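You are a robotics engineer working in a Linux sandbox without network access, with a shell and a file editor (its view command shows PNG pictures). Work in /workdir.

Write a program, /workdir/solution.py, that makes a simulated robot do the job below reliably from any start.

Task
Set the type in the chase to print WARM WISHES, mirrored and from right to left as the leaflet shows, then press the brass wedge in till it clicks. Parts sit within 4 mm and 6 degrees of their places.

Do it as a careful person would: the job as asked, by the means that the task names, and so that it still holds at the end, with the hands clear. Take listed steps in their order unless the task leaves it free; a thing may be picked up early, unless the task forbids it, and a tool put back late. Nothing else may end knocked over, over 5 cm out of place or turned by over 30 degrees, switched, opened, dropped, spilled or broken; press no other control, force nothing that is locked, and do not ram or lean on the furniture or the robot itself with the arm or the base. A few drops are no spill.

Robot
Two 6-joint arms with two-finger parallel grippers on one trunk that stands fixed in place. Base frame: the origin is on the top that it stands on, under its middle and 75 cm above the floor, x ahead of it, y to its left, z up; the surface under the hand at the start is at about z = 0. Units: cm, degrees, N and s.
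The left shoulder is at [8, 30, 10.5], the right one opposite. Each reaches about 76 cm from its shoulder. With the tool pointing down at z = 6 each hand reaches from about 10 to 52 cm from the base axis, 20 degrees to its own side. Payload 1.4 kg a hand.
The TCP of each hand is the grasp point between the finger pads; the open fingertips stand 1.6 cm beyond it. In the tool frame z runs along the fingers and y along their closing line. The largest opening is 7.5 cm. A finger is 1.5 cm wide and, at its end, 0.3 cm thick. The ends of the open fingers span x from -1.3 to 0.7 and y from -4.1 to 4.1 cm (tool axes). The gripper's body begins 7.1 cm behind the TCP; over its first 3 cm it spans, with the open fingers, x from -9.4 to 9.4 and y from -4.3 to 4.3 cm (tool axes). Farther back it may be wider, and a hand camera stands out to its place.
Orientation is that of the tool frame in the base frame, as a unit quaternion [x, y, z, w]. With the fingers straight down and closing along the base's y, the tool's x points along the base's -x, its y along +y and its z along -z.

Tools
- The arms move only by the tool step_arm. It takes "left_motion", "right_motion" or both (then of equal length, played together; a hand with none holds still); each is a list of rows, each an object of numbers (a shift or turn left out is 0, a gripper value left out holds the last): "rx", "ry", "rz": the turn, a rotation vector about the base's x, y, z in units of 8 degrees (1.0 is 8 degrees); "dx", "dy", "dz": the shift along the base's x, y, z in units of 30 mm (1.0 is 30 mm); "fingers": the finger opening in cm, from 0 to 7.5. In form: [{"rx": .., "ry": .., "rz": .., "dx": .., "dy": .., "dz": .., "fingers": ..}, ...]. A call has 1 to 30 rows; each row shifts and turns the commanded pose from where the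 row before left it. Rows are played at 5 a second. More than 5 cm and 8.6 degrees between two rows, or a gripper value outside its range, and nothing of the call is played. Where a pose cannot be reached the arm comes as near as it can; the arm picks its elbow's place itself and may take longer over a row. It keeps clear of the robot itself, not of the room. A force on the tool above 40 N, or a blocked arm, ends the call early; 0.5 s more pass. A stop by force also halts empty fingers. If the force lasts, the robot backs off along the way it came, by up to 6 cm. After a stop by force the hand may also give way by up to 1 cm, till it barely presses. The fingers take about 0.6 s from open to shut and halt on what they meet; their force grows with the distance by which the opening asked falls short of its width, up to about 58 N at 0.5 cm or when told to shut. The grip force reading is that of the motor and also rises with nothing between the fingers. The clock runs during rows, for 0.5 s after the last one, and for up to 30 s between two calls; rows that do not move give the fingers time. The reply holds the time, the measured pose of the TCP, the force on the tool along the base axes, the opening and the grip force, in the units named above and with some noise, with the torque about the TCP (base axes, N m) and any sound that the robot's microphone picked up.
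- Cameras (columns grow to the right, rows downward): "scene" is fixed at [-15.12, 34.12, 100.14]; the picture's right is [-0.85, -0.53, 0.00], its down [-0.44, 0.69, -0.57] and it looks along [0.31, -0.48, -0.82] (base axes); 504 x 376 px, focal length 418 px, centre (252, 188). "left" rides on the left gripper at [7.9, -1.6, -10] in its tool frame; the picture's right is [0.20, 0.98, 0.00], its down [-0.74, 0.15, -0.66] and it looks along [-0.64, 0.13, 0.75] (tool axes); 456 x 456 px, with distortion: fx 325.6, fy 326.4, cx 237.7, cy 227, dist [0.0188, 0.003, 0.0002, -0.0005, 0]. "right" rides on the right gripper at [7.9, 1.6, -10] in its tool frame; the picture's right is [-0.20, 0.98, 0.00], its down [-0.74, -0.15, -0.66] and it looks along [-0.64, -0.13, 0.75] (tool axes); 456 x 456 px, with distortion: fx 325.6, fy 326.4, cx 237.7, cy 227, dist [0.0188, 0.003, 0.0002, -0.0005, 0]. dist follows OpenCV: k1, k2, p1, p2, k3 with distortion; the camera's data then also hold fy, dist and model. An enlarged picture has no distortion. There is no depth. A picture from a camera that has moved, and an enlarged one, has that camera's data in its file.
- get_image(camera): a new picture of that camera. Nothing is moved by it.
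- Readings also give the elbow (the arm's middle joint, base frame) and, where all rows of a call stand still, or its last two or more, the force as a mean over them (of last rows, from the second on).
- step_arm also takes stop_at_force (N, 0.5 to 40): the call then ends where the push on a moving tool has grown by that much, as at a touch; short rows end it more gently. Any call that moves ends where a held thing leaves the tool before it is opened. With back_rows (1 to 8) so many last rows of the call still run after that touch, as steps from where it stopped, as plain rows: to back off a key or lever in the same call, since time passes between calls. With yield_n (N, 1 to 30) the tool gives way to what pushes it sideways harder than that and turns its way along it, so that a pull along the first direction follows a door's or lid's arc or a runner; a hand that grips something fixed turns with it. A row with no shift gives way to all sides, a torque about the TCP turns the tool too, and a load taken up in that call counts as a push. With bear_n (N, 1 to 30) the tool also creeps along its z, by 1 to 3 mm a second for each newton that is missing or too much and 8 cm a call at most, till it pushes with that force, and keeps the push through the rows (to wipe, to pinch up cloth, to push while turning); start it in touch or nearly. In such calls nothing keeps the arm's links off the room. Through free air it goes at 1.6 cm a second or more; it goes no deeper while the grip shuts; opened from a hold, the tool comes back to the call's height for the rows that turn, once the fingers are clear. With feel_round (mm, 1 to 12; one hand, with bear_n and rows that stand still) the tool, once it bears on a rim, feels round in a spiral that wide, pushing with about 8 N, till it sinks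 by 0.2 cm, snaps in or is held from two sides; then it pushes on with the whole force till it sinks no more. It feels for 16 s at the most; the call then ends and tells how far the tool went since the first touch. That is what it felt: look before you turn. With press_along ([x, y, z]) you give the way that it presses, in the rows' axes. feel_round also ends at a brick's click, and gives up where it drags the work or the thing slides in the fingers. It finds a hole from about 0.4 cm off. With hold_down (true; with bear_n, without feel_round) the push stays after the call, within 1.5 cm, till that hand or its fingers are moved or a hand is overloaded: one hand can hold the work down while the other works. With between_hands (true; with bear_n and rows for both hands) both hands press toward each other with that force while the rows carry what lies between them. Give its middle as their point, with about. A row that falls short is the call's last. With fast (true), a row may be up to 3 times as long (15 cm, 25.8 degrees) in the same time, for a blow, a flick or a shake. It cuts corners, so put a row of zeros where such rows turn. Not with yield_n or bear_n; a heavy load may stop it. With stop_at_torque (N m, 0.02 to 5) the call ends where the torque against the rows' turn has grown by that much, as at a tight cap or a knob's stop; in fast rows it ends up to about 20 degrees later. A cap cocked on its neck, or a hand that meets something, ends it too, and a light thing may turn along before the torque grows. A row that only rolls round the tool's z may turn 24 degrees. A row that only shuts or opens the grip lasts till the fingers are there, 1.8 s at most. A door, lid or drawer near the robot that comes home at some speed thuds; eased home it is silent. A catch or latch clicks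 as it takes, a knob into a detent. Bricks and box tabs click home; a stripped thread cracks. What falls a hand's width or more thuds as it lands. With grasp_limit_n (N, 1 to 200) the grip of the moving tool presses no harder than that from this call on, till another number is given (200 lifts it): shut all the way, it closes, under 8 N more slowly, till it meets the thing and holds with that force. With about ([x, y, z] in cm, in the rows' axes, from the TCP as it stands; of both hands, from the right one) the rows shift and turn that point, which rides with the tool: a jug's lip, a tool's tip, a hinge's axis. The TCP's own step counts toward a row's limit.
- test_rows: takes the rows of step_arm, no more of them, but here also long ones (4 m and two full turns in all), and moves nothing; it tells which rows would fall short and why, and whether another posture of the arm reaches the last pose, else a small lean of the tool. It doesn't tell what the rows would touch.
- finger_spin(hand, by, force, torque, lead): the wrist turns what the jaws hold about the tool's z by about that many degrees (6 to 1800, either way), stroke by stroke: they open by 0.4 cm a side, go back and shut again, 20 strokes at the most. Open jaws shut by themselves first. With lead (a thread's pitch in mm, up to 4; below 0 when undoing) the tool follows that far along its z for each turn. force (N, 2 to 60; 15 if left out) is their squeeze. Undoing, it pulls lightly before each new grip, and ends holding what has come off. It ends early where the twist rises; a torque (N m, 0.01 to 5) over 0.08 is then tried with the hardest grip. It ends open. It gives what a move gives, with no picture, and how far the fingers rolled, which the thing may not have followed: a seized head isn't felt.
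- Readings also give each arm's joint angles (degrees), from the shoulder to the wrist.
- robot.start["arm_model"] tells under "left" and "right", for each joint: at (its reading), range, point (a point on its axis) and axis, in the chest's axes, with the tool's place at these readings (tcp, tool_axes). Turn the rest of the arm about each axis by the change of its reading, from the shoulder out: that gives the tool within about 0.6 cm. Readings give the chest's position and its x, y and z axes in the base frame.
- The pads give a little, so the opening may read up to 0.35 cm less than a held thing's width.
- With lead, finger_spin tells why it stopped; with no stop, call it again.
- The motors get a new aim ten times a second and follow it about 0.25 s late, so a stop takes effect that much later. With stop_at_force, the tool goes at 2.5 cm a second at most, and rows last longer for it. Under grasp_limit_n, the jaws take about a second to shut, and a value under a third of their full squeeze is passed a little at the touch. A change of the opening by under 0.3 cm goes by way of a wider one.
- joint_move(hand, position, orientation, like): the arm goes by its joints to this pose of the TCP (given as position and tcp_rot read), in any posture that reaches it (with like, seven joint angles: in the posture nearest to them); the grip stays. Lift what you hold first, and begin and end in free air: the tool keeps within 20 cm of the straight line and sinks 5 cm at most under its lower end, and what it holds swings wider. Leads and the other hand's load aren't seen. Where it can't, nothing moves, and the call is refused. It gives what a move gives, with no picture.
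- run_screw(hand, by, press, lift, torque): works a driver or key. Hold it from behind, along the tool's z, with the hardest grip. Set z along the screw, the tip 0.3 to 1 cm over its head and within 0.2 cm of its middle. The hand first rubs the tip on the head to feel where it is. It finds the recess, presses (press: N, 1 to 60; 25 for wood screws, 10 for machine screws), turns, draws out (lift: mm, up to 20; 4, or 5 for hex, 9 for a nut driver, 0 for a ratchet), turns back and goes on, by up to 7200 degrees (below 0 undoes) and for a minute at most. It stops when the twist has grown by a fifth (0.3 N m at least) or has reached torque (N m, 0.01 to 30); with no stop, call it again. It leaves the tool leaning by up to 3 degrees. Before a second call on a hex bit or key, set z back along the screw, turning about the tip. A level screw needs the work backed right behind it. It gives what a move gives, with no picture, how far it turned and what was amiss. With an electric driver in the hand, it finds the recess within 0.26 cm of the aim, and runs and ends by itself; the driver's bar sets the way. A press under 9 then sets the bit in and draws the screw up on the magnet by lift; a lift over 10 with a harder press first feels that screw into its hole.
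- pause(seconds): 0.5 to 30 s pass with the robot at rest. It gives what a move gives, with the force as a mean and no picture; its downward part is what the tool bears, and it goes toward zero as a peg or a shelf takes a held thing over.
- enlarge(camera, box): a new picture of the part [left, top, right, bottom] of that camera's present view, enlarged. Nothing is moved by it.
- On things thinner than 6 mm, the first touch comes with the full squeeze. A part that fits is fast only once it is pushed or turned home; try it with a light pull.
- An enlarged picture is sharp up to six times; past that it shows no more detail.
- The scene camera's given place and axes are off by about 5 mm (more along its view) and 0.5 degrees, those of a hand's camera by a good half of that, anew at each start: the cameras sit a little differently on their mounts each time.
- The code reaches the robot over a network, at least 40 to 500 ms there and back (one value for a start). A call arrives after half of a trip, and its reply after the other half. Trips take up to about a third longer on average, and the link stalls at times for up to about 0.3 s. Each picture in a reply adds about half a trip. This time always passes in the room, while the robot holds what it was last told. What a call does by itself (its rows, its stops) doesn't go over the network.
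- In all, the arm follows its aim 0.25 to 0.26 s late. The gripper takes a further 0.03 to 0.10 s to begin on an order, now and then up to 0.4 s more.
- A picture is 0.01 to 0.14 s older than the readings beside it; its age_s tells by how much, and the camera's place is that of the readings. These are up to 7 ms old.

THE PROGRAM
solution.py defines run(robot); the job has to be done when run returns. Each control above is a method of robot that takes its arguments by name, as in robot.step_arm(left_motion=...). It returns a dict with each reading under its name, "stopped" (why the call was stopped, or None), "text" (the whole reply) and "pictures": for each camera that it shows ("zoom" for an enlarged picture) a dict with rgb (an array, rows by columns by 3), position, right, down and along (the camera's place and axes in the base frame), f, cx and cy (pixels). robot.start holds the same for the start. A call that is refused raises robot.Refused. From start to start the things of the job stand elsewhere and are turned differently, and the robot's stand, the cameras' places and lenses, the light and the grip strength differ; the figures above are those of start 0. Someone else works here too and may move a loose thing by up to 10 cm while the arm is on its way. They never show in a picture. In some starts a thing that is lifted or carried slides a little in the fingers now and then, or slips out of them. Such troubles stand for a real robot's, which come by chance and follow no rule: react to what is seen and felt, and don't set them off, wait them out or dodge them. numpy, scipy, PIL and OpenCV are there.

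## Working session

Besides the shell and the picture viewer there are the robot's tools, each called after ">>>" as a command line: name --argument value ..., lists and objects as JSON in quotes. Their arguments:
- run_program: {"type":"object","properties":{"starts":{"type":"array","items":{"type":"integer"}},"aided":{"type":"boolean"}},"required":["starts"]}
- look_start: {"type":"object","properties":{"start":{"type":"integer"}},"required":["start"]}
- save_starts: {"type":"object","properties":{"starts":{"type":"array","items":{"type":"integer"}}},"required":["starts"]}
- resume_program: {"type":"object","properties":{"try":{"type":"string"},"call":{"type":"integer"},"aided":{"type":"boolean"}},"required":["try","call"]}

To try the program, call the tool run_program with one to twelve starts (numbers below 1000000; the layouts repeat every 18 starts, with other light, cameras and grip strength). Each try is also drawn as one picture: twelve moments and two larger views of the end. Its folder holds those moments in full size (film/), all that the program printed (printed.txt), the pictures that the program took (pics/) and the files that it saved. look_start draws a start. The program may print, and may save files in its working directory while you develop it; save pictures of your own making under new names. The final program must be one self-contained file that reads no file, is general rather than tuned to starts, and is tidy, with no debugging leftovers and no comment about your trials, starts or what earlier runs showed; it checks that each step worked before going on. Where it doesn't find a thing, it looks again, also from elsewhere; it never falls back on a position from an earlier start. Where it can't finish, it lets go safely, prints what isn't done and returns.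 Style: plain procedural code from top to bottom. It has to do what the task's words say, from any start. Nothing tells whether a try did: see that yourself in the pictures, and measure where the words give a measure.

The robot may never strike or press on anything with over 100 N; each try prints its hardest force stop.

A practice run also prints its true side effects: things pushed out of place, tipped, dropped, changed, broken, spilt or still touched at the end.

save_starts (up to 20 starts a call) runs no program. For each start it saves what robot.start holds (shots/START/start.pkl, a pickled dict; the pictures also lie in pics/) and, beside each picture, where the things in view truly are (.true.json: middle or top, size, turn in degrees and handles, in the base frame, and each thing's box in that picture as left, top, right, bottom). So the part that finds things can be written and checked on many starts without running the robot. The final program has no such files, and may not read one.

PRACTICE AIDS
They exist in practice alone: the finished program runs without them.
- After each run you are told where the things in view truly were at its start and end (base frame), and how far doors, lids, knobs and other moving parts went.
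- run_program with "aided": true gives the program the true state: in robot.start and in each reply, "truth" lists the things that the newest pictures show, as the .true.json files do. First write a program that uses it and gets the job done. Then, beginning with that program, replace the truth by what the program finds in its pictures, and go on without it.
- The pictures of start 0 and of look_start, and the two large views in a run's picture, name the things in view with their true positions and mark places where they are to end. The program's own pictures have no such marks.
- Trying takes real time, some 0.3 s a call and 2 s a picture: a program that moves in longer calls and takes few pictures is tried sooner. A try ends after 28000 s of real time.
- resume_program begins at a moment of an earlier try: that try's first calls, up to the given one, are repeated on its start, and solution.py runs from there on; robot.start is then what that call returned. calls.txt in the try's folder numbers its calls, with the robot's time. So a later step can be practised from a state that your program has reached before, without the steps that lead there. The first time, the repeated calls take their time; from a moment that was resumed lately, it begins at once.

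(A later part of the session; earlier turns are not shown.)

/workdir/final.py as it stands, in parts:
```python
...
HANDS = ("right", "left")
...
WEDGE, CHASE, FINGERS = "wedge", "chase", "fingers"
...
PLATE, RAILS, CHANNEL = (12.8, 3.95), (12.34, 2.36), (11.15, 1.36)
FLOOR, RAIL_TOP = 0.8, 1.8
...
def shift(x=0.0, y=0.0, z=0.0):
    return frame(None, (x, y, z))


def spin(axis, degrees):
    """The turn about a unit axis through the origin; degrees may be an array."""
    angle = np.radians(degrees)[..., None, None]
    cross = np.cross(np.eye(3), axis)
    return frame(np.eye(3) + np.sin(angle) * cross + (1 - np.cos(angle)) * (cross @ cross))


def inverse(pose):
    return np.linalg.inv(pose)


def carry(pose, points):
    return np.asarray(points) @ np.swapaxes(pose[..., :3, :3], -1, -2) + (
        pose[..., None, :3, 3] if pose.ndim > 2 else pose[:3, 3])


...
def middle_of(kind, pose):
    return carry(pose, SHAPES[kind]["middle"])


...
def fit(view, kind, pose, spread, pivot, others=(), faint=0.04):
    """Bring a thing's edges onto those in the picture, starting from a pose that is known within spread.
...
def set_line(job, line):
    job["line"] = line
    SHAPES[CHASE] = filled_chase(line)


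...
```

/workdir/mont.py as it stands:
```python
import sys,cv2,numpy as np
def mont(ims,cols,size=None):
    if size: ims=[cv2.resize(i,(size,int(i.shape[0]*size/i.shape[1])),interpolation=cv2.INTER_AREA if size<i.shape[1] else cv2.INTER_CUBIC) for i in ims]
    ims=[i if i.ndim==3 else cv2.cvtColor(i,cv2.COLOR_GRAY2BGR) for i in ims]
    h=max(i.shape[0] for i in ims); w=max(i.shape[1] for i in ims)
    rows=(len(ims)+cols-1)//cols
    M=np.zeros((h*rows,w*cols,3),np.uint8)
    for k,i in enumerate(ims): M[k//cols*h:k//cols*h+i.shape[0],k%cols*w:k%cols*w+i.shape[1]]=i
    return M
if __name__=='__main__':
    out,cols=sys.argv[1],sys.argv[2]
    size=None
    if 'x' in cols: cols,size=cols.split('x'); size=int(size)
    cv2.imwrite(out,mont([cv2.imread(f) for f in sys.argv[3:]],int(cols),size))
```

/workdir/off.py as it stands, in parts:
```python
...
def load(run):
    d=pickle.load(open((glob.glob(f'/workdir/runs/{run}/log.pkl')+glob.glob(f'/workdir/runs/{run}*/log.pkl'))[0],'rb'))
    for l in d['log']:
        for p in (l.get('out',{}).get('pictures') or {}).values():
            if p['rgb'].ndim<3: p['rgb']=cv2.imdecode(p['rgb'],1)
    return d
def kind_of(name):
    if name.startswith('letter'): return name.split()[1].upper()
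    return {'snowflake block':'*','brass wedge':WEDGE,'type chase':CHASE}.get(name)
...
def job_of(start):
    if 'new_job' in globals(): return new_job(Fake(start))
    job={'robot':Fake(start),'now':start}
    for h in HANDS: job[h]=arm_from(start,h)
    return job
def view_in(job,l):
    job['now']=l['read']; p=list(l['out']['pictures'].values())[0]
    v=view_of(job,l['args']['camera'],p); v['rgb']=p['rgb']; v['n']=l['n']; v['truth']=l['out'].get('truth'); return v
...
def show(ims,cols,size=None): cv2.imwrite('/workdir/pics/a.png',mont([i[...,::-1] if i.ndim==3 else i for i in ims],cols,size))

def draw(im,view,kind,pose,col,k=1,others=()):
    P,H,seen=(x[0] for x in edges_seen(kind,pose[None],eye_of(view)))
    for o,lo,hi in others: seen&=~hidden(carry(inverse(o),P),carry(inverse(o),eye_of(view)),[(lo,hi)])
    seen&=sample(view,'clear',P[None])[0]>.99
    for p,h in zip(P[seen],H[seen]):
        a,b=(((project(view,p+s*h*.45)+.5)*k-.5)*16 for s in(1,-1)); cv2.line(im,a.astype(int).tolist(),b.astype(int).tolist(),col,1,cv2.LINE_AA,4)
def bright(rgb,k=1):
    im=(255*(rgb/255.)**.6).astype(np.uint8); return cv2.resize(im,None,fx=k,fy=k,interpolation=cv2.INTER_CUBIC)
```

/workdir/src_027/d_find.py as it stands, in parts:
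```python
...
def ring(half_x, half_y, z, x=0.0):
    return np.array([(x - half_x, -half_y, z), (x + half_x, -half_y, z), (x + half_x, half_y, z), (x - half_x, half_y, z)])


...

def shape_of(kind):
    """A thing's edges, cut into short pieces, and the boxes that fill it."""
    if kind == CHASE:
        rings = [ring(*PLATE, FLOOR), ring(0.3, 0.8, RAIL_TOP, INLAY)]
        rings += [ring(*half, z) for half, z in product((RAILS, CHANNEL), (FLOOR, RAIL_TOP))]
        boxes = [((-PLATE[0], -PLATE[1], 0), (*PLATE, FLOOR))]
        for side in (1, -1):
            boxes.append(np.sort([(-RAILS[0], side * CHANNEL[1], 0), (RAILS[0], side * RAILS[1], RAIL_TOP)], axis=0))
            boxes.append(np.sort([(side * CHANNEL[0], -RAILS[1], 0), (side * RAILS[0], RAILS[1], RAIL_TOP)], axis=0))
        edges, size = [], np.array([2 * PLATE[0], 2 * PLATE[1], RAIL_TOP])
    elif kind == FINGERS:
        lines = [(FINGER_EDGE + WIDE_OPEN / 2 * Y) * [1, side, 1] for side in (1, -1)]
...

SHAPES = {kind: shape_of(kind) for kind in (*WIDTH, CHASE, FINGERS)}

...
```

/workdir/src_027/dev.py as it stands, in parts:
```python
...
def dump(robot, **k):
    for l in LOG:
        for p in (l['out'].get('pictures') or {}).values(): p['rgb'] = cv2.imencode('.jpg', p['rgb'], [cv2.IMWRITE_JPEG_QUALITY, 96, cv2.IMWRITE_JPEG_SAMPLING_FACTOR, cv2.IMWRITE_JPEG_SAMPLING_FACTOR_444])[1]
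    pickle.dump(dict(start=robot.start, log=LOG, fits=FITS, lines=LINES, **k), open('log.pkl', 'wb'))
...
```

View /workdir/pics/a.png

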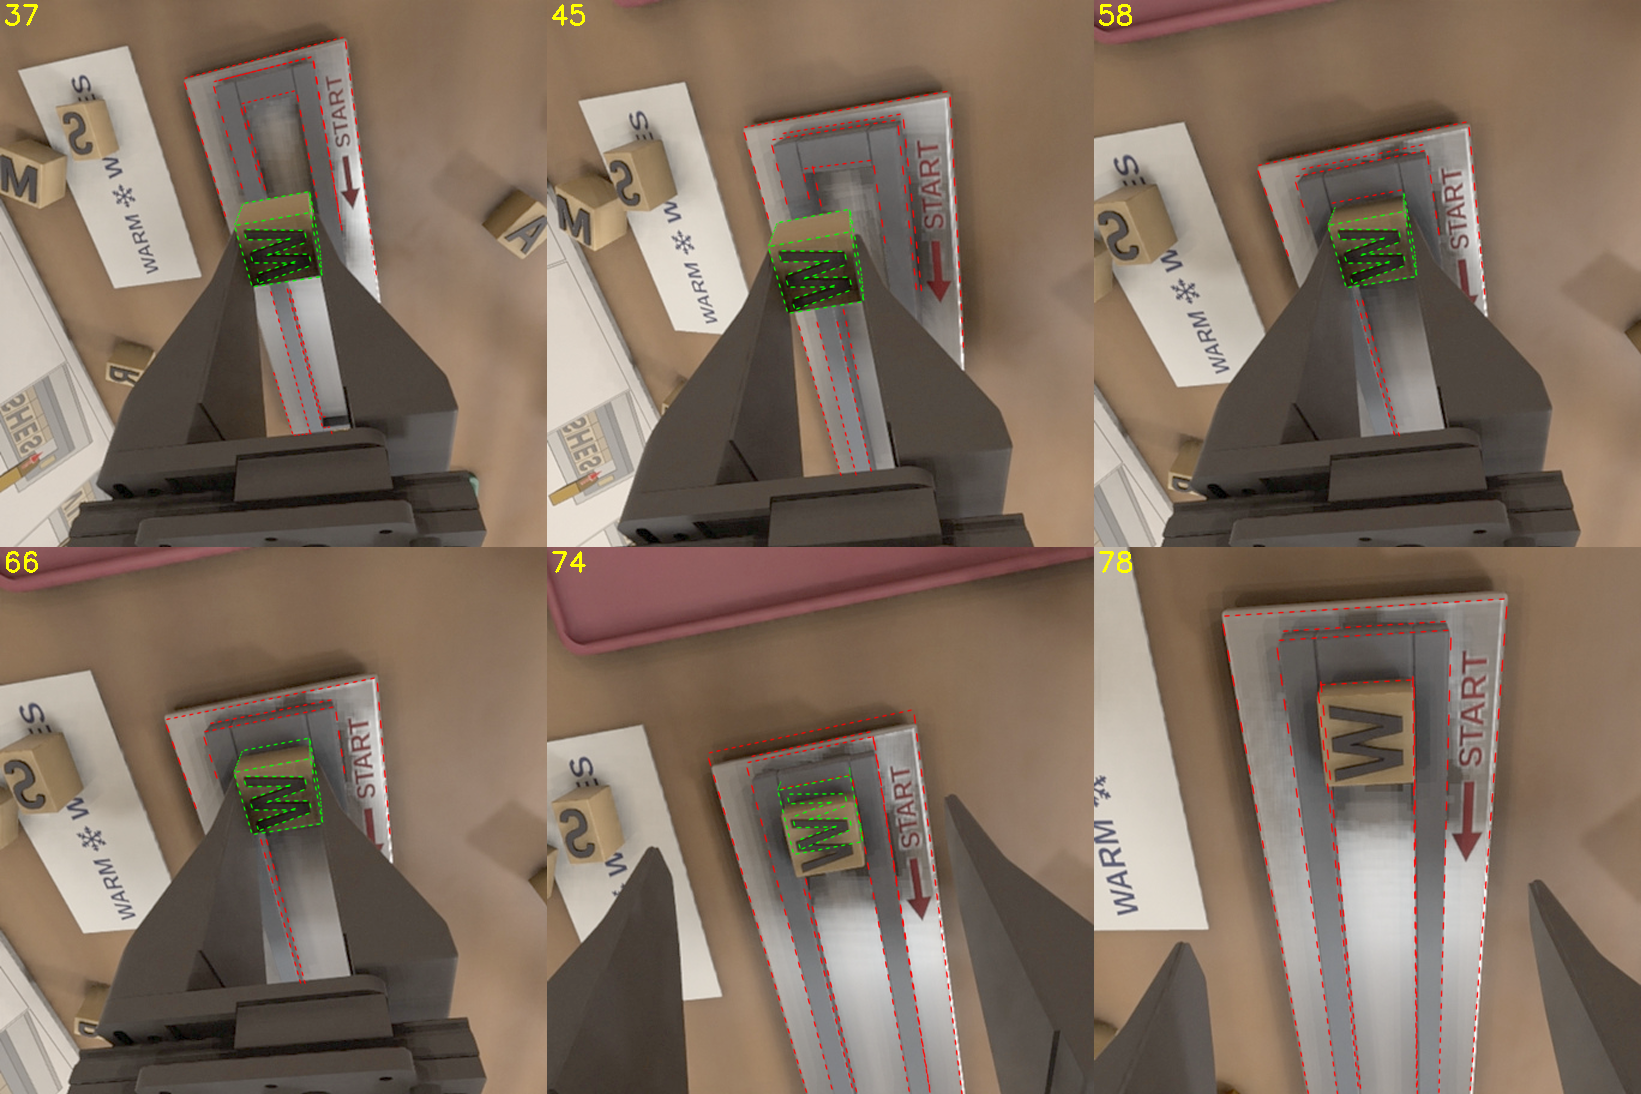

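```bash
cd /workdir && cat off.py && cat > t45.py <<'EOF'
from off import *
import glob
rows=[]
for dd in sorted(glob.glob('runs/02[6789]*')):
    run=dd[5:]; d=load(run); L={l['n']:l for l in d['log']}
    byn={}
    for f in d['fits']:
        if f['res']: byn.setdefault(f['n'],[]).append(f)
    for n,F in byn.items():
        C=[f for f in F if f['kind']==CHASE]; B=[f for f in F if f['kind']!=CHASE]
        if not C or not B or len({f['kind'] for f in B})>1: continue
        c=max(C,key=lambda f:f['res']['score']); b=max(B,key=lambda f:f['res']['score'])
        t=L[n]['out'].get('truth'); t=t['things'] if isinstance(t,dict) else t
        tc=[x for x in t if 'chase' in x['name']]; tb=[x for x in t if kind_of(x['name'])==b['kind']]
        if not tc or not tb: continue
        inv=inverse(shift(*tc[0]['centre'])@spin(Z,tc[0]['yaw'])@shift(z=-0.9))
        est=carry(inverse(c['res']['pose']),middle_of(b['kind'],b['res']['pose']))
        tr=min((carry(inv,np.array(x['centre'])) for x in tb),key=lambda p:np.linalg.norm(p-est))
        nl=len([l for m,l in d['lines'] if m<n][-1])
        rows.append((run,n,b['kind'],nl,c['spread'][0],est-tr,c['res']['body'],b['res']['score'],tr))
E=np.array([r[5] for r in rows]); nl=np.array([r[3] for r in rows])
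for k in range(12):
    e=E[nl==k,0]; print(k,len(e),'x err mean %.2f sd %.2f  >0.35: %d'%(e.mean(),e.std(),(abs(e)>.35).sum()))
for r in rows:
    if abs(r[5][0])>0.42 and r[0]!='029_start99': print(r[:5],r[5],round(r[6],2),round(r[7],1),r[8])
EOF
python t45.py | cut -c1-170 | head -60
```

```text
import pickle,glob,time,sys,os
for _f in sorted(glob.glob('/workdir/src/[a-z]_*.py')): exec(compile(open(_f).read(),_f,'exec'))
from mont import mont
np.set_printoptions(precision=2, suppress=True, linewidth=200)
def load(run):
    d=pickle.load(open((glob.glob(f'/workdir/runs/{run}/log.pkl')+glob.glob(f'/workdir/runs/{run}*/log.pkl'))[0],'rb'))
    for l in d['log']:
        for p in (l.get('out',{}).get('pictures') or {}).values():
            if p['rgb'].ndim<3: p['rgb']=cv2.imdecode(p['rgb'],1)
    return d
def kind_of(name):
    if name.startswith('letter'): return name.split()[1].upper()
    return {'snowflake block':'*','brass wedge':WEDGE,'type chase':CHASE}.get(name)
class Fake:
    def __init__(s,start): s.start=start
def job_of(start):
    if 'new_job' in globals(): return new_job(Fake(start))
    job={'robot':Fake(start),'now':start}
    for h in HANDS: job[h]=arm_from(start,h)
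    return job
def view_in(job,l):
    job['now']=l['read']; p=list(l['out']['pictures'].values())[0]
    v=view_of(job,l['args']['camera'],p); v['rgb']=p['rgb']; v['n']=l['n']; v['truth']=l['out'].get('truth'); return v
def views(run):
    d=load(run); job=job_of(d['start'])
    return job,[view_in(job,l) for l in d['log'] if l['out'].get('pictures')]
RUNS=['009_start%d'%s for s in (20,33,22,23,25,31,35,28)]
def show(ims,cols,size=None): cv2.imwrite('/workdir/pics/a.png',mont([i[...,::-1] if i.ndim==3 else i for i in ims],cols,size))

def draw(im,view,kind,pose,col,k=1,others=()):
    P,H,seen=(x[0] for x in edges_seen(kind,pose[None],eye_of(view)))
    for o,lo,hi in others: seen&=~hidden(carry(inverse(o),P),carry(inverse(o),eye_of(view)),[(lo,hi)])
    seen&=sample(view,'clear',P[None])[0]>.99
    for p,h in zip(P[seen],H[seen]):
        a,b=(((project(view,p+s*h*.45)+.5)*k-.5)*16 for s in(1,-1)); cv2.line(im,a.astype(int).tolist(),b.astype(int).tolist(),col,1,cv2.LINE_AA,4)
def bright(rgb,k=1):
    im=(255*(rgb/255.)**.6).astype(np.uint8); return cv2.resize(im,None,fx=k,fy=k,interpolation=cv2.INTER_CUBIC)
0 252 x err mean -0.04 sd 0.26  >0.35: 31
1 169 x err mean 0.05 sd 0.17  >0.35: 7
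2 163 x err mean 0.13 sd 0.15  >0.35: 10
3 162 x err mean 0.13 sd 0.18  >0.35: 13
4 163 x err mean 0.10 sd 0.14  >0.35: 6
5 159 x err mean 0.13 sd 0.14  >0.35: 7
6 169 x err mean 0.15 sd 0.23  >0.35: 29
7 164 x err mean 0.08 sd 0.13  >0.35: 7
8 152 x err mean 0.05 sd 0.16  >0.35: 8
9 149 x err mean 0.04 sd 0.13  >0.35: 4
10 149 x err mean 0.03 sd 0.12  >0.35: 4
11 170 x err mean -0.02 sd 0.13  >0.35: 1
('026_start14', 464, 'I', 6, np.float64(0.2)) [ 0.46 -0.05  0.05] 0.59 4.2 [-2.67  0.05  2.4 ]
('026_start5', 71, 'W', 0, np.float64(0.25)) [-0.48  0.05 -0.05] 0.67 5.8 [ 8.6  -0.05  2.  ]
('026_start5', 144, 'W', 0, np.float64(0.25)) [-0.65  0.04 -0.03] 0.67 6.4 [ 8.8  -0.05  2.  ]
('026_start5', 151, 'W', 0, np.float64(0.2)) [-0.8   0.06 -0.05] 0.73 4.0 [ 9.7  -0.03  2.1 ]
('026_start5', 198, 'A', 1, np.float64(0.45)) [ 0.99 -0.02 -0.57] 0.71 6.3 [12.2   0.11  8.6 ]
('026_start5', 206, 'A', 1, np.float64(0.25)) [ 0.46  0.03 -0.38] 0.54 6.6 [ 5.7 -0.   4.6]
('026_start5', 217, 'A', 1, np.float64(0.25)) [ 0.7  -0.03 -0.17] 0.54 6.1 [6.1  0.01 2.7 ]
('026_start5', 221, 'A', 1, np.float64(0.2)) [ 0.8  -0.05 -0.16] 0.62 5.0 [6.9  0.02 2.4 ]
('026_start5', 247, 'R', 2, np.float64(0.45)) [ 0.58 -0.01 -0.3 ] 0.78 6.1 [10.3  -0.12  8.5 ]
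('026_start5', 255, 'R', 2, np.float64(0.25)) [ 0.57  0.03 -0.23] 0.6 6.1 [4.2  0.07 4.7 ]
('026_start5', 266, 'R', 2, np.float64(0.25)) [ 0.54 -0.02 -0.4 ] 0.61 5.4 [ 4.1  -0.03  2.3 ]
('026_start5', 269, 'R', 2, np.float64(0.2)) [ 0.64 -0.04 -0.37] 0.66 5.3 [ 5.3  -0.01  2.5 ]
('026_start5', 518, 'I', 6, np.float64(0.25)) [ 0.45 -0.07 -0.16] 0.65 2.8 [-4.1  -0.17  4.6 ]
('026_start5', 622, 'H', 8, np.float64(0.45)) [ 0.5  -0.03 -0.18] 0.65 6.0 [-7.4  -0.13  8.6 ]
('026_start5', 641, 'H', 8, np.float64(0.25)) [ 0.51 -0.1  -0.42] 0.63 5.4 [-7.    0.08  2.5 ]
('026_start5', 646, 'H', 8, np.float64(0.2)) [ 0.51 -0.1  -0.4 ] 0.58 5.0 [-5.8 -0.   2.6]
('026_start5', 714, 'S', 10, np.float64(0.45)) [ 0.5  -0.13  0.16] 0.64 6.8 [-12.5   -0.02   8.1 ]
('026_start51', 344, 'I', 6, np.float64(0.45)) [ 0.45  0.11 -0.42] 0.7 4.7 [ 1.9  -0.07  8.4 ]
('026_start51', 352, 'I', 6, np.float64(0.25)) [ 0.57  0.24 -0.31] 0.64 5.4 [-4.41 -0.15  5.  ]
('026_start51', 364, 'I', 6, np.float64(0.25)) [ 0.5   0.18 -0.35] 0.63 5.3 [-4.3  -0.05  2.4 ]
('026_start51', 368, 'I', 6, np.float64(0.2)) [ 0.75  0.15 -0.42] 0.65 5.0 [-2.8 -0.   2.3]
('026_start51', 372, 'I', 6, np.float64(0.2)) [ 0.82  0.15 -0.46] 0.63 5.2 [-3.3   0.02  2.7 ]
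('026_start51', 374, 'I', 6, np.float64(0.2)) [ 0.7   0.15 -0.41] 0.62 5.4 [-3.1   0.01  2.7 ]
('026_start53', 155, 'R', 2, np.float64(0.25)) [ 0.43 -0.01 -0.08] 0.59 7.4 [ 4.24 -0.36  4.7 ]
('026_start57', 52, 'W', 0, np.float64(0.25)) [-0.45 -0.09  0.01] 0.72 7.2 [9.13 0.1  2.1 ]
('026_start57', 56, 'W', 0, np.float64(0.2)) [-0.52 -0.02 -0.04] 0.71 5.4 [9.83 0.06 2.3 ]
('026_start57', 60, 'W', 0, np.float64(0.2)) [-0.52 -0.01 -0.03] 0.72 4.9 [9.83 0.06 2.3 ]
('027_start56', 241, 'M', 3, np.float64(0.45)) [ 0.71 -0.06 -0.68] 0.66 5.0 [ 8.71 -0.2   8.4 ]
('027_start56', 249, 'M', 3, np.float64(0.25)) [ 0.73  0.04 -0.32] 0.66 5.3 [1.89 0.27 5.3 ]
('027_start56', 261, 'M', 3, np.float64(0.25)) [ 0.67  0.12 -0.3 ] 0.64 5.7 [ 2.   -0.03  2.6 ]
('027_start56', 266, 'M', 3, np.float64(0.2)) [ 0.64  0.05 -0.31] 0.65 4.1 [3.  0.  2.3]
('027_start56', 270, 'M', 3, np.float64(0.2)) [ 0.5   0.04 -0.38] 0.65 4.1 [3.1  0.01 2.4 ]
('027_start56', 274, 'M', 3, np.float64(0.2)) [ 0.63 -0.03 -0.29] 0.64 4.9 [3.1  0.01 2.4 ]
('027_start56', 294, '*', 4, np.float64(0.45)) [ 0.63 -0.03  0.04] 0.7 5.8 [6.6  0.03 8.4 ]
('027_start60', 415, 'W', 5, np.float64(0.4)) [ 1.06 -0.    0.05] 0.69 4.5 [-1.8  0.   2. ]
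('027_start60', 443, 'I', 6, np.float64(0.25)) [ 0.58  0.09 -0.13] 0.64 6.1 [-4.1  0.3  4.8]
('027_start60', 455, 'I', 6, np.float64(0.25)) [ 0.47  0.04 -0.24] 0.64 5.2 [-4.3  0.   2.1]
('027_start60', 459, 'I', 6, np.float64(0.2)) [ 1.    0.06 -0.34] 0.65 6.1 [-3.1  0.   2.5]
('027_start60', 462, 'I', 6, np.float64(0.2)) [ 1.12  0.06 -0.31] 0.65 5.7 [-3.5  0.   2.4]
('027_start60', 487, 'S', 7, np.float64(0.45)) [ 0.53 -0.1  -0.02] 0.75 6.6 [ 0.6 -0.3  8.3]
('027_start60', 495, 'S', 7, np.float64(0.25)) [ 0.52 -0.02  0.04] 0.66 6.8 [-5.4  0.   4.8]
('027_start60', 506, 'S', 7, np.float64(0.25)) [ 0.61  0.02 -0.08] 0.6 4.9 [-5.6  0.   2.4]
('027_start60', 509, 'S', 7, np.float64(0.2)) [ 0.79  0.01 -0.06] 0.62 5.3 [-4.4  0.   2.3]
('027_start63', 316, 'I', 6, np.float64(0.45)) [ 0.43  0.08 -0.2 ] 0.69 3.3 [1.02 0.35 7.6 ]
('027_start63', 324, 'I', 6, np.float64(0.25)) [ 0.44 -0.08 -0.05] 0.63 4.0 [-4.53 -0.36  5.1 ]
('027_start67', 241, 'M', 3, np.float64(0.2)) [-0.44 -0.11  0.15] 0.61 1.4 [3.82 0.07 2.3 ]
('027_start67', 258, 'M', 3, np.float64(0.25)) [-0.49 -0.07  0.04] 0.64 0.8 [ 2.42 -0.01  2.3 ]
('027_start67', 268, 'M', 3, np.float64(0.2)) [-0.54 -0.11 -0.06] 0.6 2.1 [3.72 0.05 2.4 ]
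```

```bash
cd /workdir && cat > t46.py <<'EOF'
from off import *
cases=eval(sys.argv[1]); ims=[]
for run,n,err in cases:
    d=load(run); job=job_of(d['start']); L={l['n']:l for l in d['log']}
    for h in HANDS: job[h]=d['job'][h]
    set_line(job,[l for m,l in d['lines'] if m<n][-1]); v=view_in(job,L[n])
    f=max([f for f in d['fits'] if f['n']==n and f['res'] and f['kind']==CHASE],key=lambda f:f['res']['score']); v['pose']=f['cam']
    P=f['res']['pose']; out=[]
    for dx in np.arange(-1.2,1.21,0.2):
        r=fit(v,CHASE,P@shift(dx),np.array([.08,.1,.15,.4,.4,.4]),f['axes'],f['others'],0.07)
        out.append('%.2f:%.1f'%((inverse(P)@r['pose'])[0,3],r['score']))
    print(run,n,'true dx',err,'prior %.2f'%(inverse(P)@f['prior'])[0,3],' '.join(out))
    im=bright(v['rgb'],1.2); draw(im,v,CHASE,P,(255,0,0),1.2,f['others']); cv2.putText(im,run[-2:]+'/'+str(n),(3,24),0,.9,(255,255,0),2); ims.append(im)
show(ims,3)
EOF
python t46.py "[('029_start99',74,-.65),('026_start5',71,-.48),('026_start5',151,-.8),('026_start57',52,-.45),('027_start60',415,1.06),('026_start5',198,.99),('027_start56',241,.71),('026_start51',368,.75),('027_start60',459,1.0)]"
```

```text
029_start99 74 true dx -0.65 prior -0.54 -1.15:30.7 -1.13:30.6 -0.66:36.4 -0.47:37.7 -0.46:38.1 -0.27:34.2 0.00:37.1 0.20:33.3 0.37:29.5 0.51:27.4 0.86:26.5 0.89:26.4 1.20:23.1
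026_start5 71 true dx -0.48 prior -0.34 -1.22:9.3 -0.88:10.1 -0.80:11.3 -0.72:11.5 -0.38:10.2 -0.26:10.4 0.01:10.1 0.32:10.2 0.39:11.5 0.47:10.8 0.81:8.0 1.12:7.4 1.22:8.9
026_start5 151 true dx -0.8 prior -0.28 -1.19:14.4 -1.00:12.3 -0.82:10.8 -0.60:15.0 -0.40:11.7 -0.07:11.9 0.02:15.2 0.10:12.5 0.36:10.8 0.56:10.7 0.78:10.8 1.12:8.9 1.21:10.5
026_start57 52 true dx -0.45 prior -0.17 -1.16:15.2 -0.92:16.0 -0.77:14.1 -0.48:21.3 -0.45:22.1 -0.22:20.1 0.01:21.5 0.17:17.6 0.46:15.8 0.59:16.4 0.80:12.4 1.00:12.1 1.15:10.6
027_start60 415 true dx 1.06 prior -0.08 -1.28:9.4 -0.94:12.0 -0.74:12.1 -0.62:12.5 -0.30:12.7 -0.03:25.8 0.00:26.3 0.04:26.5 0.30:13.1 0.48:10.2 0.85:6.8 0.96:6.1 1.28:7.9
026_start5 198 true dx 0.99 prior 0.04 -1.16:-4.3 -0.92:0.8 -0.90:2.2 -0.60:-1.3 -0.40:-2.5 -0.01:17.0 0.01:18.3 0.04:18.3 0.43:-1.4 0.61:-3.0 0.90:3.6 0.93:3.2 1.19:-5.5
027_start56 241 true dx 0.71 prior 0.19 -1.09:-3.9 -1.00:-2.2 -0.91:-2.5 -0.57:-1.7 -0.49:-1.8 -0.08:8.6 -0.01:11.1 0.08:10.8 0.46:-4.8 0.69:-5.4 0.83:-2.3 0.91:-2.0 1.21:-4.4
026_start51 368 true dx 0.75 prior 0.14 -1.24:3.2 -0.95:5.9 -0.72:5.5 -0.62:5.7 -0.21:8.4 -0.11:9.8 -0.02:9.6 0.09:7.6 0.34:6.8 0.53:5.4 0.83:2.9 0.96:3.1 1.21:0.6
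027_start60 459 true dx 1.0 prior 0.21 -1.08:5.0 -1.01:5.2 -0.93:4.6 -0.74:6.8 -0.20:6.0 -0.11:10.2 -0.02:11.7 0.25:8.4 0.41:9.2 0.50:9.4 0.84:6.0 0.96:6.0 1.10:4.4
```

View /workdir/pics/a.png

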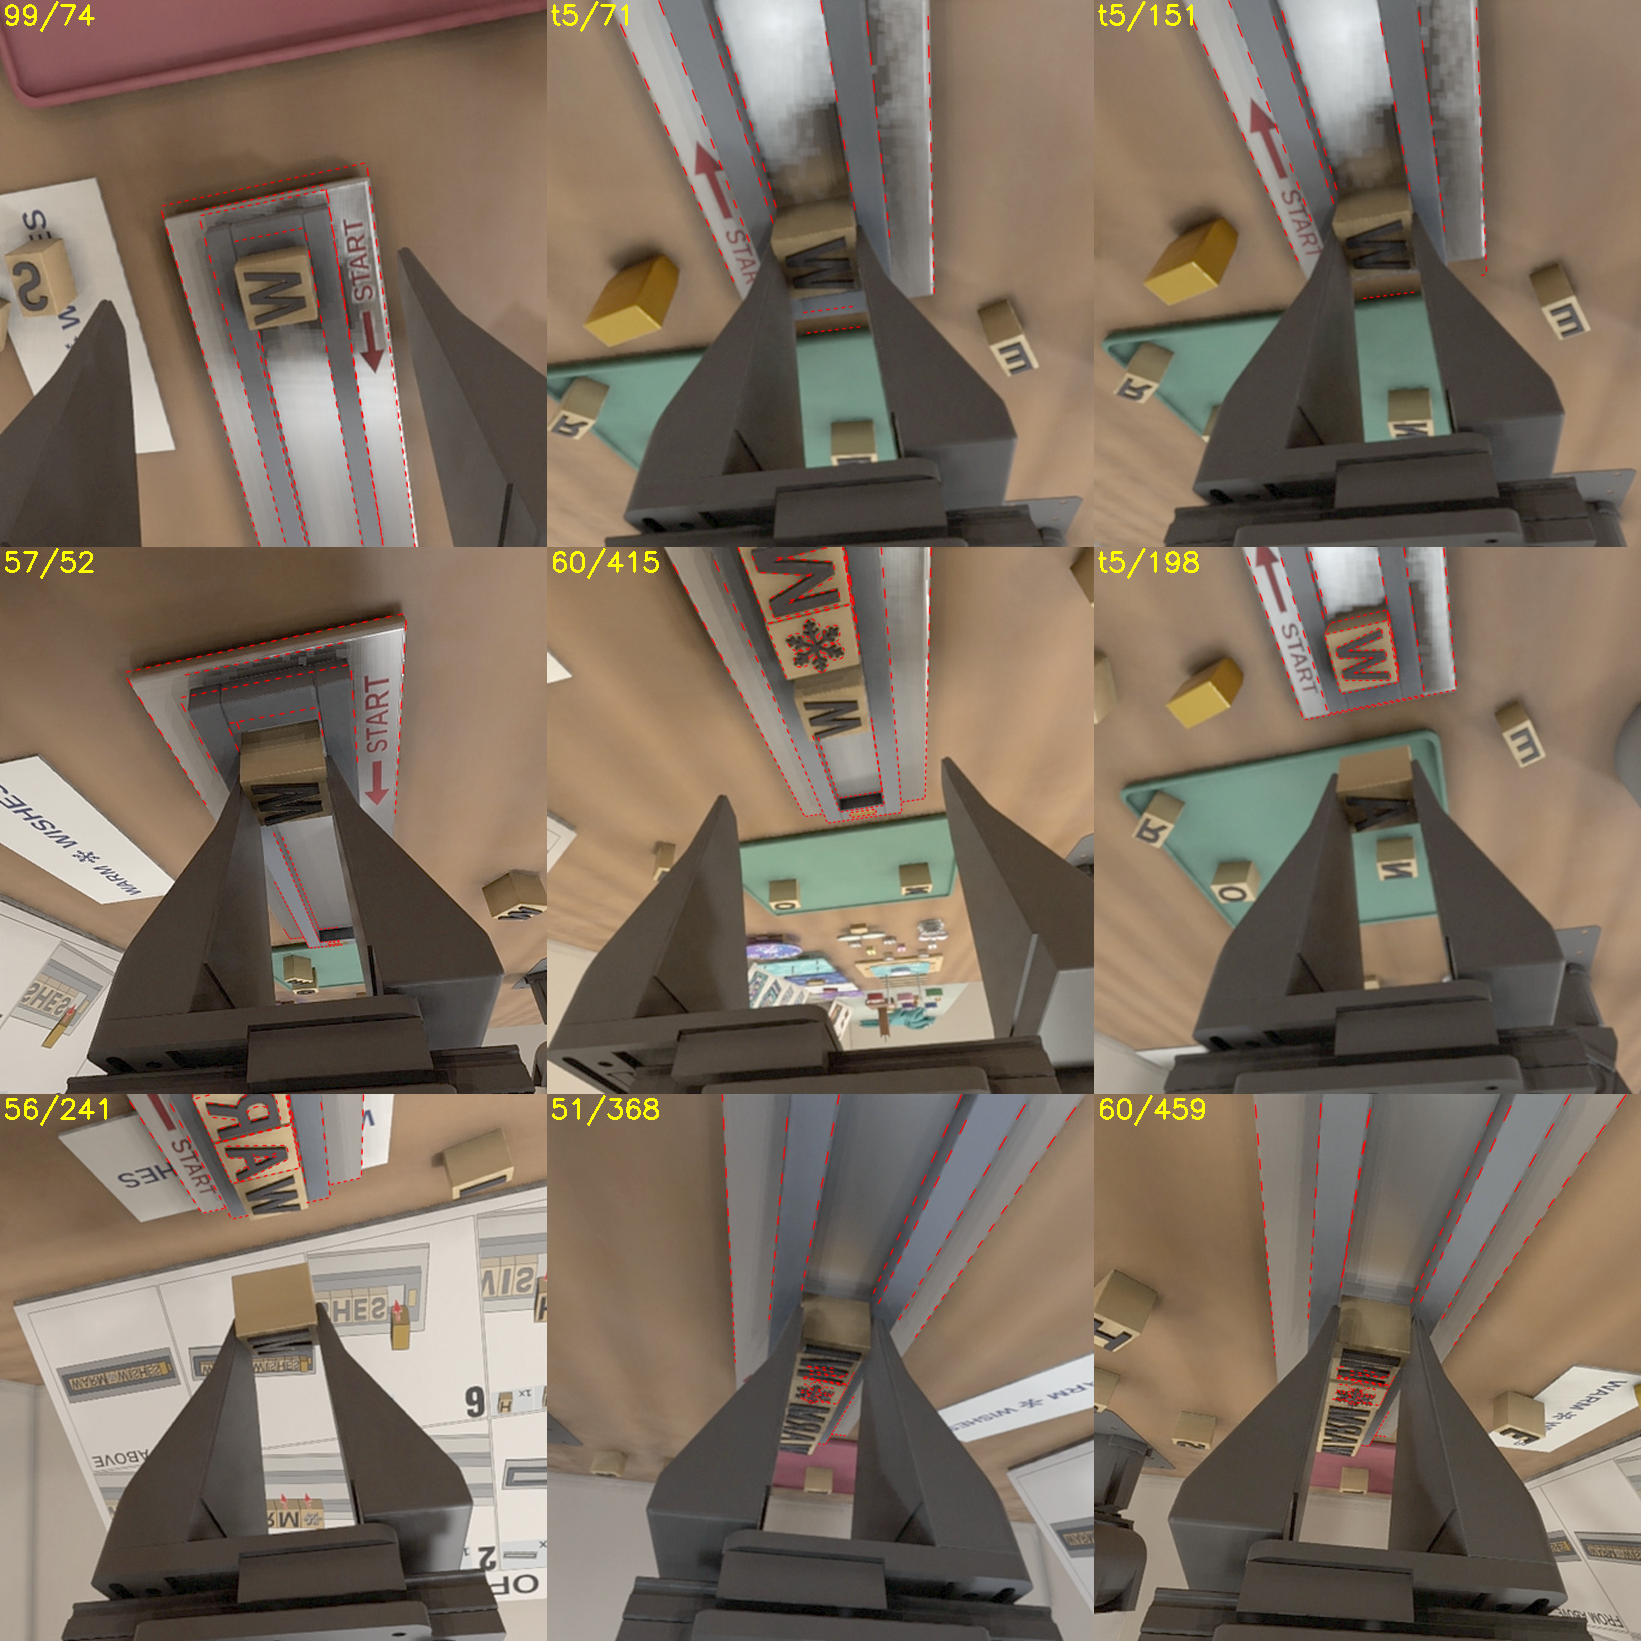

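```bash
cd /workdir && awk '/DROP/{f=1} f' runs/029_start93/out.txt | head -42 | cut -c1-170; echo ----; grep -n -A62 "===== S .* left -31" runs/029_start94/out.txt | head -64 | cut -c1-230
```

```text
   DROP A [-9.78  1.05  7.13]
   SLIPPED [28.99 -3.32  0.  ]
===== A 89 right 0  cam 1.0 face 0 [30.44 -3.71  1.52] True 109
   sight A sight 0.92 body 0.34 ink 0.16 like -0.07 score -5.81 tan 0.77 brass 0.02 [ 0.43  1.01  0.22  2.5  -3.13  1.05]
   pick failed
===== A 97 right 14  cam 1.0 face 0 [30.44 -3.71  1.52] True 122
   sight A sight 0.94 body 0.27 ink 0.19 like 0.32 score -6.93 tan 0.71 brass 0.00 [-0.39  0.49  0.56 -1.72 -2.17  2.32]
   pick failed
===== A 105 right 0  cam -1.0 face 0 [30.44 -3.71  1.52] True 132
   sight A sight 0.96 body 0.46 ink 0.51 like 0.80 score -0.46 tan 0.60 brass 0.00 [-0.07 -0.32  0.96 -1.19 -4.98 -5.63]
   pick failed
   chase 3 sight 0.50 body 0.62 ink 0.00 score 17.20 [ 0.03  0.18  0.12  0.47  0.44 -0.13]
   examine unsure I [ 17.03 -33.     1.28] 6.467711858215572 0
   examine unsure T [43.15  0.04 -0.34] 3.118024381194491 0
   examine unsure R [46.13 20.36  1.31] 4.144993844198093 0
   examine unsure R [30.53 34.4   1.02] 4.30521570089236 0
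   search [30.5 -3.5  0. ]
   examine unsure wedge [31.03 -4.7   1.23] 5.70200367726369 0
   examine unsure W [30.86 -3.75  1.81] 4.784780348097231 1
   search [34.5 18.5  0. ]
   search [17.5 25.5  0. ]
   examine unsure I [32.08 31.12 -0.4 ] 4.5951678536315645 0
   search [  2.  -12.5   0. ]
   search [ 48.5 -35.5   0. ]
   search [59.5 30.5  0. ]
   search [ 11.5 -37.5   0. ]
   search [ 19.5 -45.5   0. ]
   search [ 53.5 -49.    0. ]
   search [  3. -39.   0.]
   search [  3.5 -49.    0. ]
   search [ 4.5 39.5  0. ]
   examine unsure wedge [32.91 57.74  1.79] 4.2623982279760835 0
   examine unsure M [29.63 57.61  1.42] 3.610928920520918 0
   search [13. 49.  0.]
   search [20. 53.  0.]
   examine unsure wedge [34.5  63.97  1.82] 2.905370212432242 0
   examine unsure E [34.54 67.9   0.97] 4.9520988579602285 0
   examine unsure W [34.56 62.43  3.08] 3.7862921824663203 1
   examine unsure I [33.32 64.24  1.89] 3.510256766985838 1
   examine unsure I [33.3  68.1   1.82] 3.265129031793476 1
   examine unsure E [34.67 69.03  1.12] 4.047934293560187 0
   search [11.5 59.5  0. ]
----
551:===== S 644 left -31 LOOSE cam -1.0 face 0 [ 14.35 -30.     0.95] (array([11., -5.]), 0) 780
552-   hover failed [ -9.47 -33.7   -0.72   1.18  43.35 109.49]
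553-   pick failed
554-===== S 648 right -12 LOOSE cam -1.0 face 0 [ 14.4  -30.03   1.01] (array([ 34., -12.]), 0) 793
555-   sight S sight 1.00 body 0.50 ink 0.84 like 0.89 score 3.35 tan 0.56 brass 0.00 [ 0.2   0.11  0.15 -0.55  0.1   1.04]
556-   pick failed
557-===== S 656 left 43 LOOSE cam 1.0 face 0 [ 14.44 -30.01   1.1 ] (array([ 34., -12.]), 0) 802
558-   hover failed [-0.31 -0.4  -0.26 -0.71  0.22 -0.59]
559-   pick failed
560-===== S 665 left 36 LOOSE cam -1.0 face 0 [ 14.45 -30.03   1.04] (array([15.5, -0.5]), 0) 834
561-   hover failed [-12.57 -53.34 -13.44 -28.59   7.53 -59.8 ]
562-   pick failed
563:===== S 669 left -31 LOOSE cam -1.0 face 0 [ 14.44 -30.02   1.18] (array([11., -5.]), 0) 850
564-   sight S sight 1.00 body 0.48 ink 0.21 like 0.43 score -2.64 tan 0.46 brass 0.00 [ 0.25  0.2   1.62  4.84 -0.91 -0.23]
565-   pick failed
566-   examine unsure E [30.25 41.59  1.36] 3.6525008105512993 0
567-   examine unsure T [30.34 44.87  1.51] 1.7063478264696057 0
568-   examine unsure E [32.28 41.38  0.41] 6.499859897351989 1
569-   search [ 15.  -29.5   0. ]
570-   examine S [ 13.25 -28.89   1.19] 12.005260400712448 11.163262701551519
571-===== S 692 left 43 LOOSE cam -1.0 face 0 [ 14.88 -29.29   2.09] (array([15.5, -0.5]), 0) 903
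572-   # 695 step_arm None ['left hand out of reach, approached as far as the arm can: row 1 (row 1: the arm would meet the other arm; short by 1.0 cm and 1.0 degrees)']
573-   hover failed [-0.93 -0.19 -0.84  0.4   1.1  -1.35]
574-   pick failed
575-   # 696 step_arm stopped in row 9 (left hand): the arm was blocked (arm near the other arm); the commanded pose is now the measured one []
576-   # 698 step_arm None ["left hand out of reach, approached as far as the arm can: row 1 (row 1: the arm would meet the robot's body; short by 1.1 cm and 1.0 degrees)"]
577-===== S 702 left 36 LOOSE cam 1.0 face 0 [ 14.88 -29.29   2.09] (array([15.5, -0.5]), 0) 929
578-   hover failed [-16.6  -43.25 -20.99  -8.    24.11 -60.77]
579-   pick failed
580-===== S 705 left -12 LOOSE cam -1.0 face 0 [ 14.55 -29.47   1.9 ] (array([15.5, -0.5]), 0) 942
581-   hover failed [-1.33 -6.68 -4.92 13.04 55.24 87.67]
582-   pick failed
583-===== S 707 left 43 LOOSE cam 1.0 face 0 [ 14.54 -29.56   1.94] (array([15.5, -0.5]), 0) 946
584-   hover failed [ -0.63  -6.22  -4.16 -12.16  24.59  -2.02]
585-   pick failed
586-===== S 709 left 26 LOOSE cam -1.0 face 0 [ 14.6  -29.53   1.79] (array([15.5, -0.5]), 0) 949
587-   hover failed [-1.11 -6.2  -4.92 -3.42 27.12 36.93]
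588-   pick failed
589-===== S 711 left 43 LOOSE cam 1.0 face 0 [ 14.64 -29.59   1.8 ] (array([16.5, -6. ]), 0) 953
590-   hover failed [-0.75  0.21 -0.89  1.33  0.54 -0.71]
591-   pick failed
592-   search [ 12. -39.   0.]
593-   search [  2.5 -12.    0. ]
594-   search [ 41.5 -24.5   0. ]
595-   search [  6.  -38.5   0. ]
596-   search [ 13. -44.   0.]
597-   search [24.   2.5  0. ]
598-   chase 3 sight 0.85 body 0.63 ink 0.62 score 23.68 [-0.23  0.23 -0.07  1.11 -0.12 -0.52]
599-   search [11.5  7.   0. ]
600-   search [16. 25.  0.]
601-   examine unsure E [30.26 41.51  1.32] 2.7310936288415677 0
602-   examine unsure E [32.62 41.27  0.09] 6.303163391011798 1
603-   search [ 62.5 -39.    0. ]
604-   search [58.  25.5  0. ]
605-   search [  0.  -36.5   0. ]
606-   search [ 15.5 -36.5   0. ]
607-   search [  0.5 -25.5   0. ]
608-   search [27.  54.5  0. ]
609-   search [19.5 49.   0. ]
610-   search [ 9. 42.  0.]
611-   search [ 9.  51.5  0. ]
612-   search [33.5 62.5  0. ]
613-   search [ 1.5 45.5  0. ]
614-   search [ 6.  -6.5  0. ]
```

```bash
cd /workdir && cat > t47.py <<'EOF'
from off import *
ims=[]
for run,n in eval(sys.argv[1]):
    d=load(run); P=[l for l in d['log'] if l['out'].get('pictures') and l['n']>=n][0]
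    im=bright(list(P['out']['pictures'].values())[0]['rgb']); im=cv2.resize(im,(456,456)); cv2.putText(im,run[-2:]+'/'+str(P['n']),(3,24),0,.9,(255,255,0),2); ims.append(im)
show(ims,int(sys.argv[2]))
EOF
grep -n "===== S" runs/029_start94/out.txt | head -5 | cut -c1-150; grep -A8 "===== S .* left 43" runs/029_start94/out.txt | head -9 | cut -c1-150; python t47.py "[('029_start93',88),('029_start93',92),('029_start93',108),('029_start94',650),('029_start94',671),('029_start94',688)]" 3
```

```text
388:===== S 476 left 43 LOOSE cam 1.0 face 0 [ 14.32 -29.87   1.  ] (array([33.5, -4.5]), 0) 576
391:===== S 488 right 14  cam 1.0 face 0 [ 37.56 -10.01   1.02] True 612
551:===== S 644 left -31 LOOSE cam -1.0 face 0 [ 14.35 -30.     0.95] (array([11., -5.]), 0) 780
554:===== S 648 right -12 LOOSE cam -1.0 face 0 [ 14.4  -30.03   1.01] (array([ 34., -12.]), 0) 793
557:===== S 656 left 43 LOOSE cam 1.0 face 0 [ 14.44 -30.01   1.1 ] (array([ 34., -12.]), 0) 802
===== S 476 left 43 LOOSE cam 1.0 face 0 [ 14.32 -29.87   1.  ] (array([33.5, -4.5]), 0) 576
   sight S sight 0.80 body 0.43 ink 0.01 like -0.17 score -4.85 tan 0.33 brass 0.00 [-0.33  0.27 -0.99 -1.31 -4.45  5.85]
   pick failed
===== S 488 right 14  cam 1.0 face 0 [ 37.56 -10.01   1.02] True 612
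   sight S sight 1.00 body 0.91 ink 0.68 like 0.89 score 9.69 tan 0.79 brass 0.00 [ 0.07 -0.1   0.06 -0.02 -0.48  0.18]
   way round S 2.98 [(np.float64(9.68), np.float64(0.68), np.float64(0.89)), (np.float64(6.7), np.float64(0.33), np.float64(0.77))] true 0 tilt 0
   sight S sight 1.00 body 0.85 ink 0.53 like 0.87 score 7.13 tan 0.80 brass 0.00 [-0.03  0.09  0.05 -0.49  0.13 -0.45]
   way round S 4.92 [(np.float64(7.13), np.float64(0.53), np.float64(0.87)), (np.float64(5.19), np.float64(0.28), np.float64(0.73))] true 0 tilt 0
   at [ 0.06  0.07 -0.1   0.03 -0.03  0.  ]
```

View /workdir/pics/a.png

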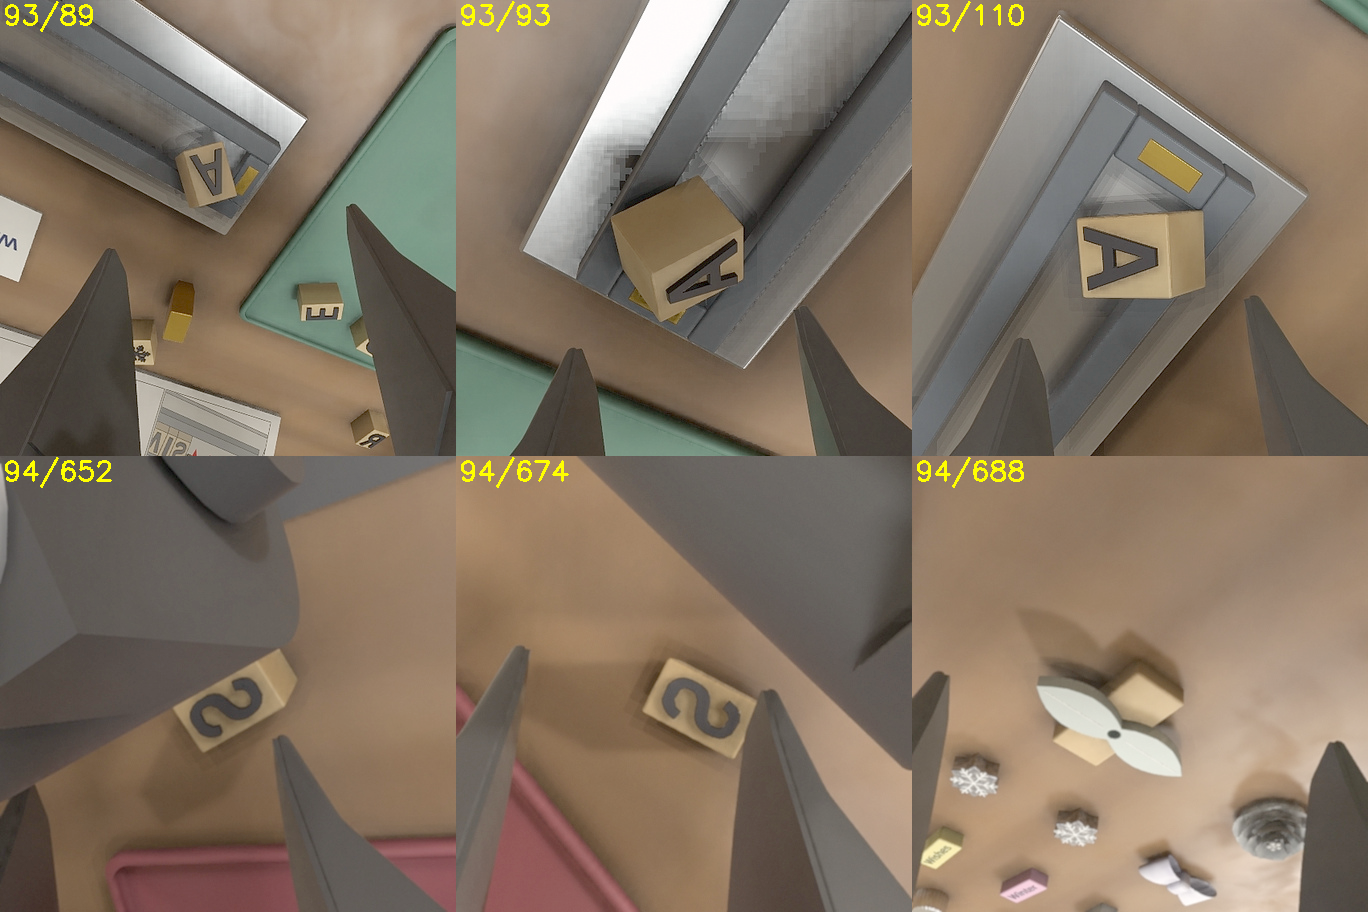

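```bash
cd /workdir && cat > t48.py <<'EOF'
from off import *
import glob
var=sys.argv[1]
src=open('src/d_find.py').read()
i=src.index('def shape_of'); j=src.index('SHAPES = ')
code=src[i:j]
if var!='base':
    code=code.replace("rings = [ring(*PLATE, FLOOR), ","rings = [ring(*PLATE, FLOOR), ring(PLATE[0]+%s, PLATE[1]+%s, %s), "%tuple(var.split(',')))
exec(code)
rows=[]
for dd in sorted(glob.glob('runs/02[6789]*')):
    run=dd[5:]
    if run.endswith('99'): lim=200
    else: lim=9999
    d=load(run); L={l['n']:l for l in d['log']}; job=job_of(d['start'])
    for h in HANDS: job[h]=d['job'][h]
    byn={}
    for f in d['fits']:
        if f['res']: byn.setdefault(f['n'],[]).append(f)
    for n,F in byn.items():
        line=[l for m,l in d['lines'] if m<n][-1]
        if n>lim or len(line) not in eval(sys.argv[2]): continue
        C=[f for f in F if f['kind']==CHASE]; B=[f for f in F if f['kind']!=CHASE]
        if not C or not B or len({f['kind'] for f in B})>1: continue
        c=max(C,key=lambda f:f['res']['score']); b=max(B,key=lambda f:f['res']['score'])
        t=L[n]['out'].get('truth'); t=t['things'] if isinstance(t,dict) else t
        tc=[x for x in t if 'chase' in x['name']]; tb=[x for x in t if kind_of(x['name'])==b['kind']]
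        if not tc or not tb or b['res']['score']<2: continue
        set_line(job,line); v=view_in(job,L[n]); v['pose']=c['cam']
        r=fit(v,CHASE,c['prior'],c['spread'],c['axes'],c['others'],0.07)
        if r is None: continue
        inv=inverse(shift(*tc[0]['centre'])@spin(Z,tc[0]['yaw'])@shift(z=-0.9))
        est=carry(inverse(r['pose']),middle_of(b['kind'],b['res']['pose']))
        tr=min((carry(inv,np.array(x['centre'])) for x in tb),key=lambda p:np.linalg.norm(p-est))
        rows.append((run,n,len(line),est-tr,r['body']))
E=np.array([r[3] for r in rows]); body=np.array([r[4] for r in rows])
print(var,len(E),'mean',E.mean(0),'sd',E.std(0).round(3),'>.35',(abs(E)>.35).sum(0),'body',np.percentile(body,[1,5,50,95]))
pickle.dump(rows,open('t48_%s.pkl'%var,'wb'))
EOF
export OMP_NUM_THREADS=1 OPENBLAS_NUM_THREADS=1; time (python t48.py base "(0,1,10,11)" & python t48.py 0,0,0 "(0,1,10,11)"; wait)
```

```text
0,0,0 685 mean [ 0.    0.   -0.01] sd [0.19 0.07 0.13] >.35 [29  0  8] body [0.55 0.58 0.69 0.79]
base 685 mean [ 0.    0.   -0.01] sd [0.19 0.07 0.13] >.35 [29  0  8] body [0.55 0.58 0.69 0.79]
real	0m27.826s
user	0m52.341s
sys	0m2.032s
```

```bash
cd /workdir && sed -i 's/^exec(code)/import off; exec(code,off.__dict__)/' t48.py && export OMP_NUM_THREADS=1 OPENBLAS_NUM_THREADS=1; (python t48.py 0,0,0.2 "(0,1,10,11)" & python t48.py 0,0,0 "(0,1,10,11)"; wait); python t47.py "[('026_start57',52),('029_start99',74)]" 2; python - <<'EOF'
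import cv2
im=cv2.imread('/workdir/pics/a.png'); a=im[60:200,90:370]; b=im[110:250,456+110:456+390]
cv2.imwrite('/workdir/pics/a.png',cv2.resize(cv2.vconcat([a,b]),None,fx=3.5,fy=3.5,interpolation=cv2.INTER_CUBIC))
EOF
```

```text
0,0,0.2 685 mean [ 0.01  0.   -0.01] sd [0.18 0.07 0.13] >.35 [20  0  6] body [0.54 0.58 0.69 0.79]
0,0,0 685 mean [ 0.02  0.   -0.  ] sd [0.18 0.07 0.13] >.35 [19  0  7] body [0.54 0.58 0.68 0.78]
```

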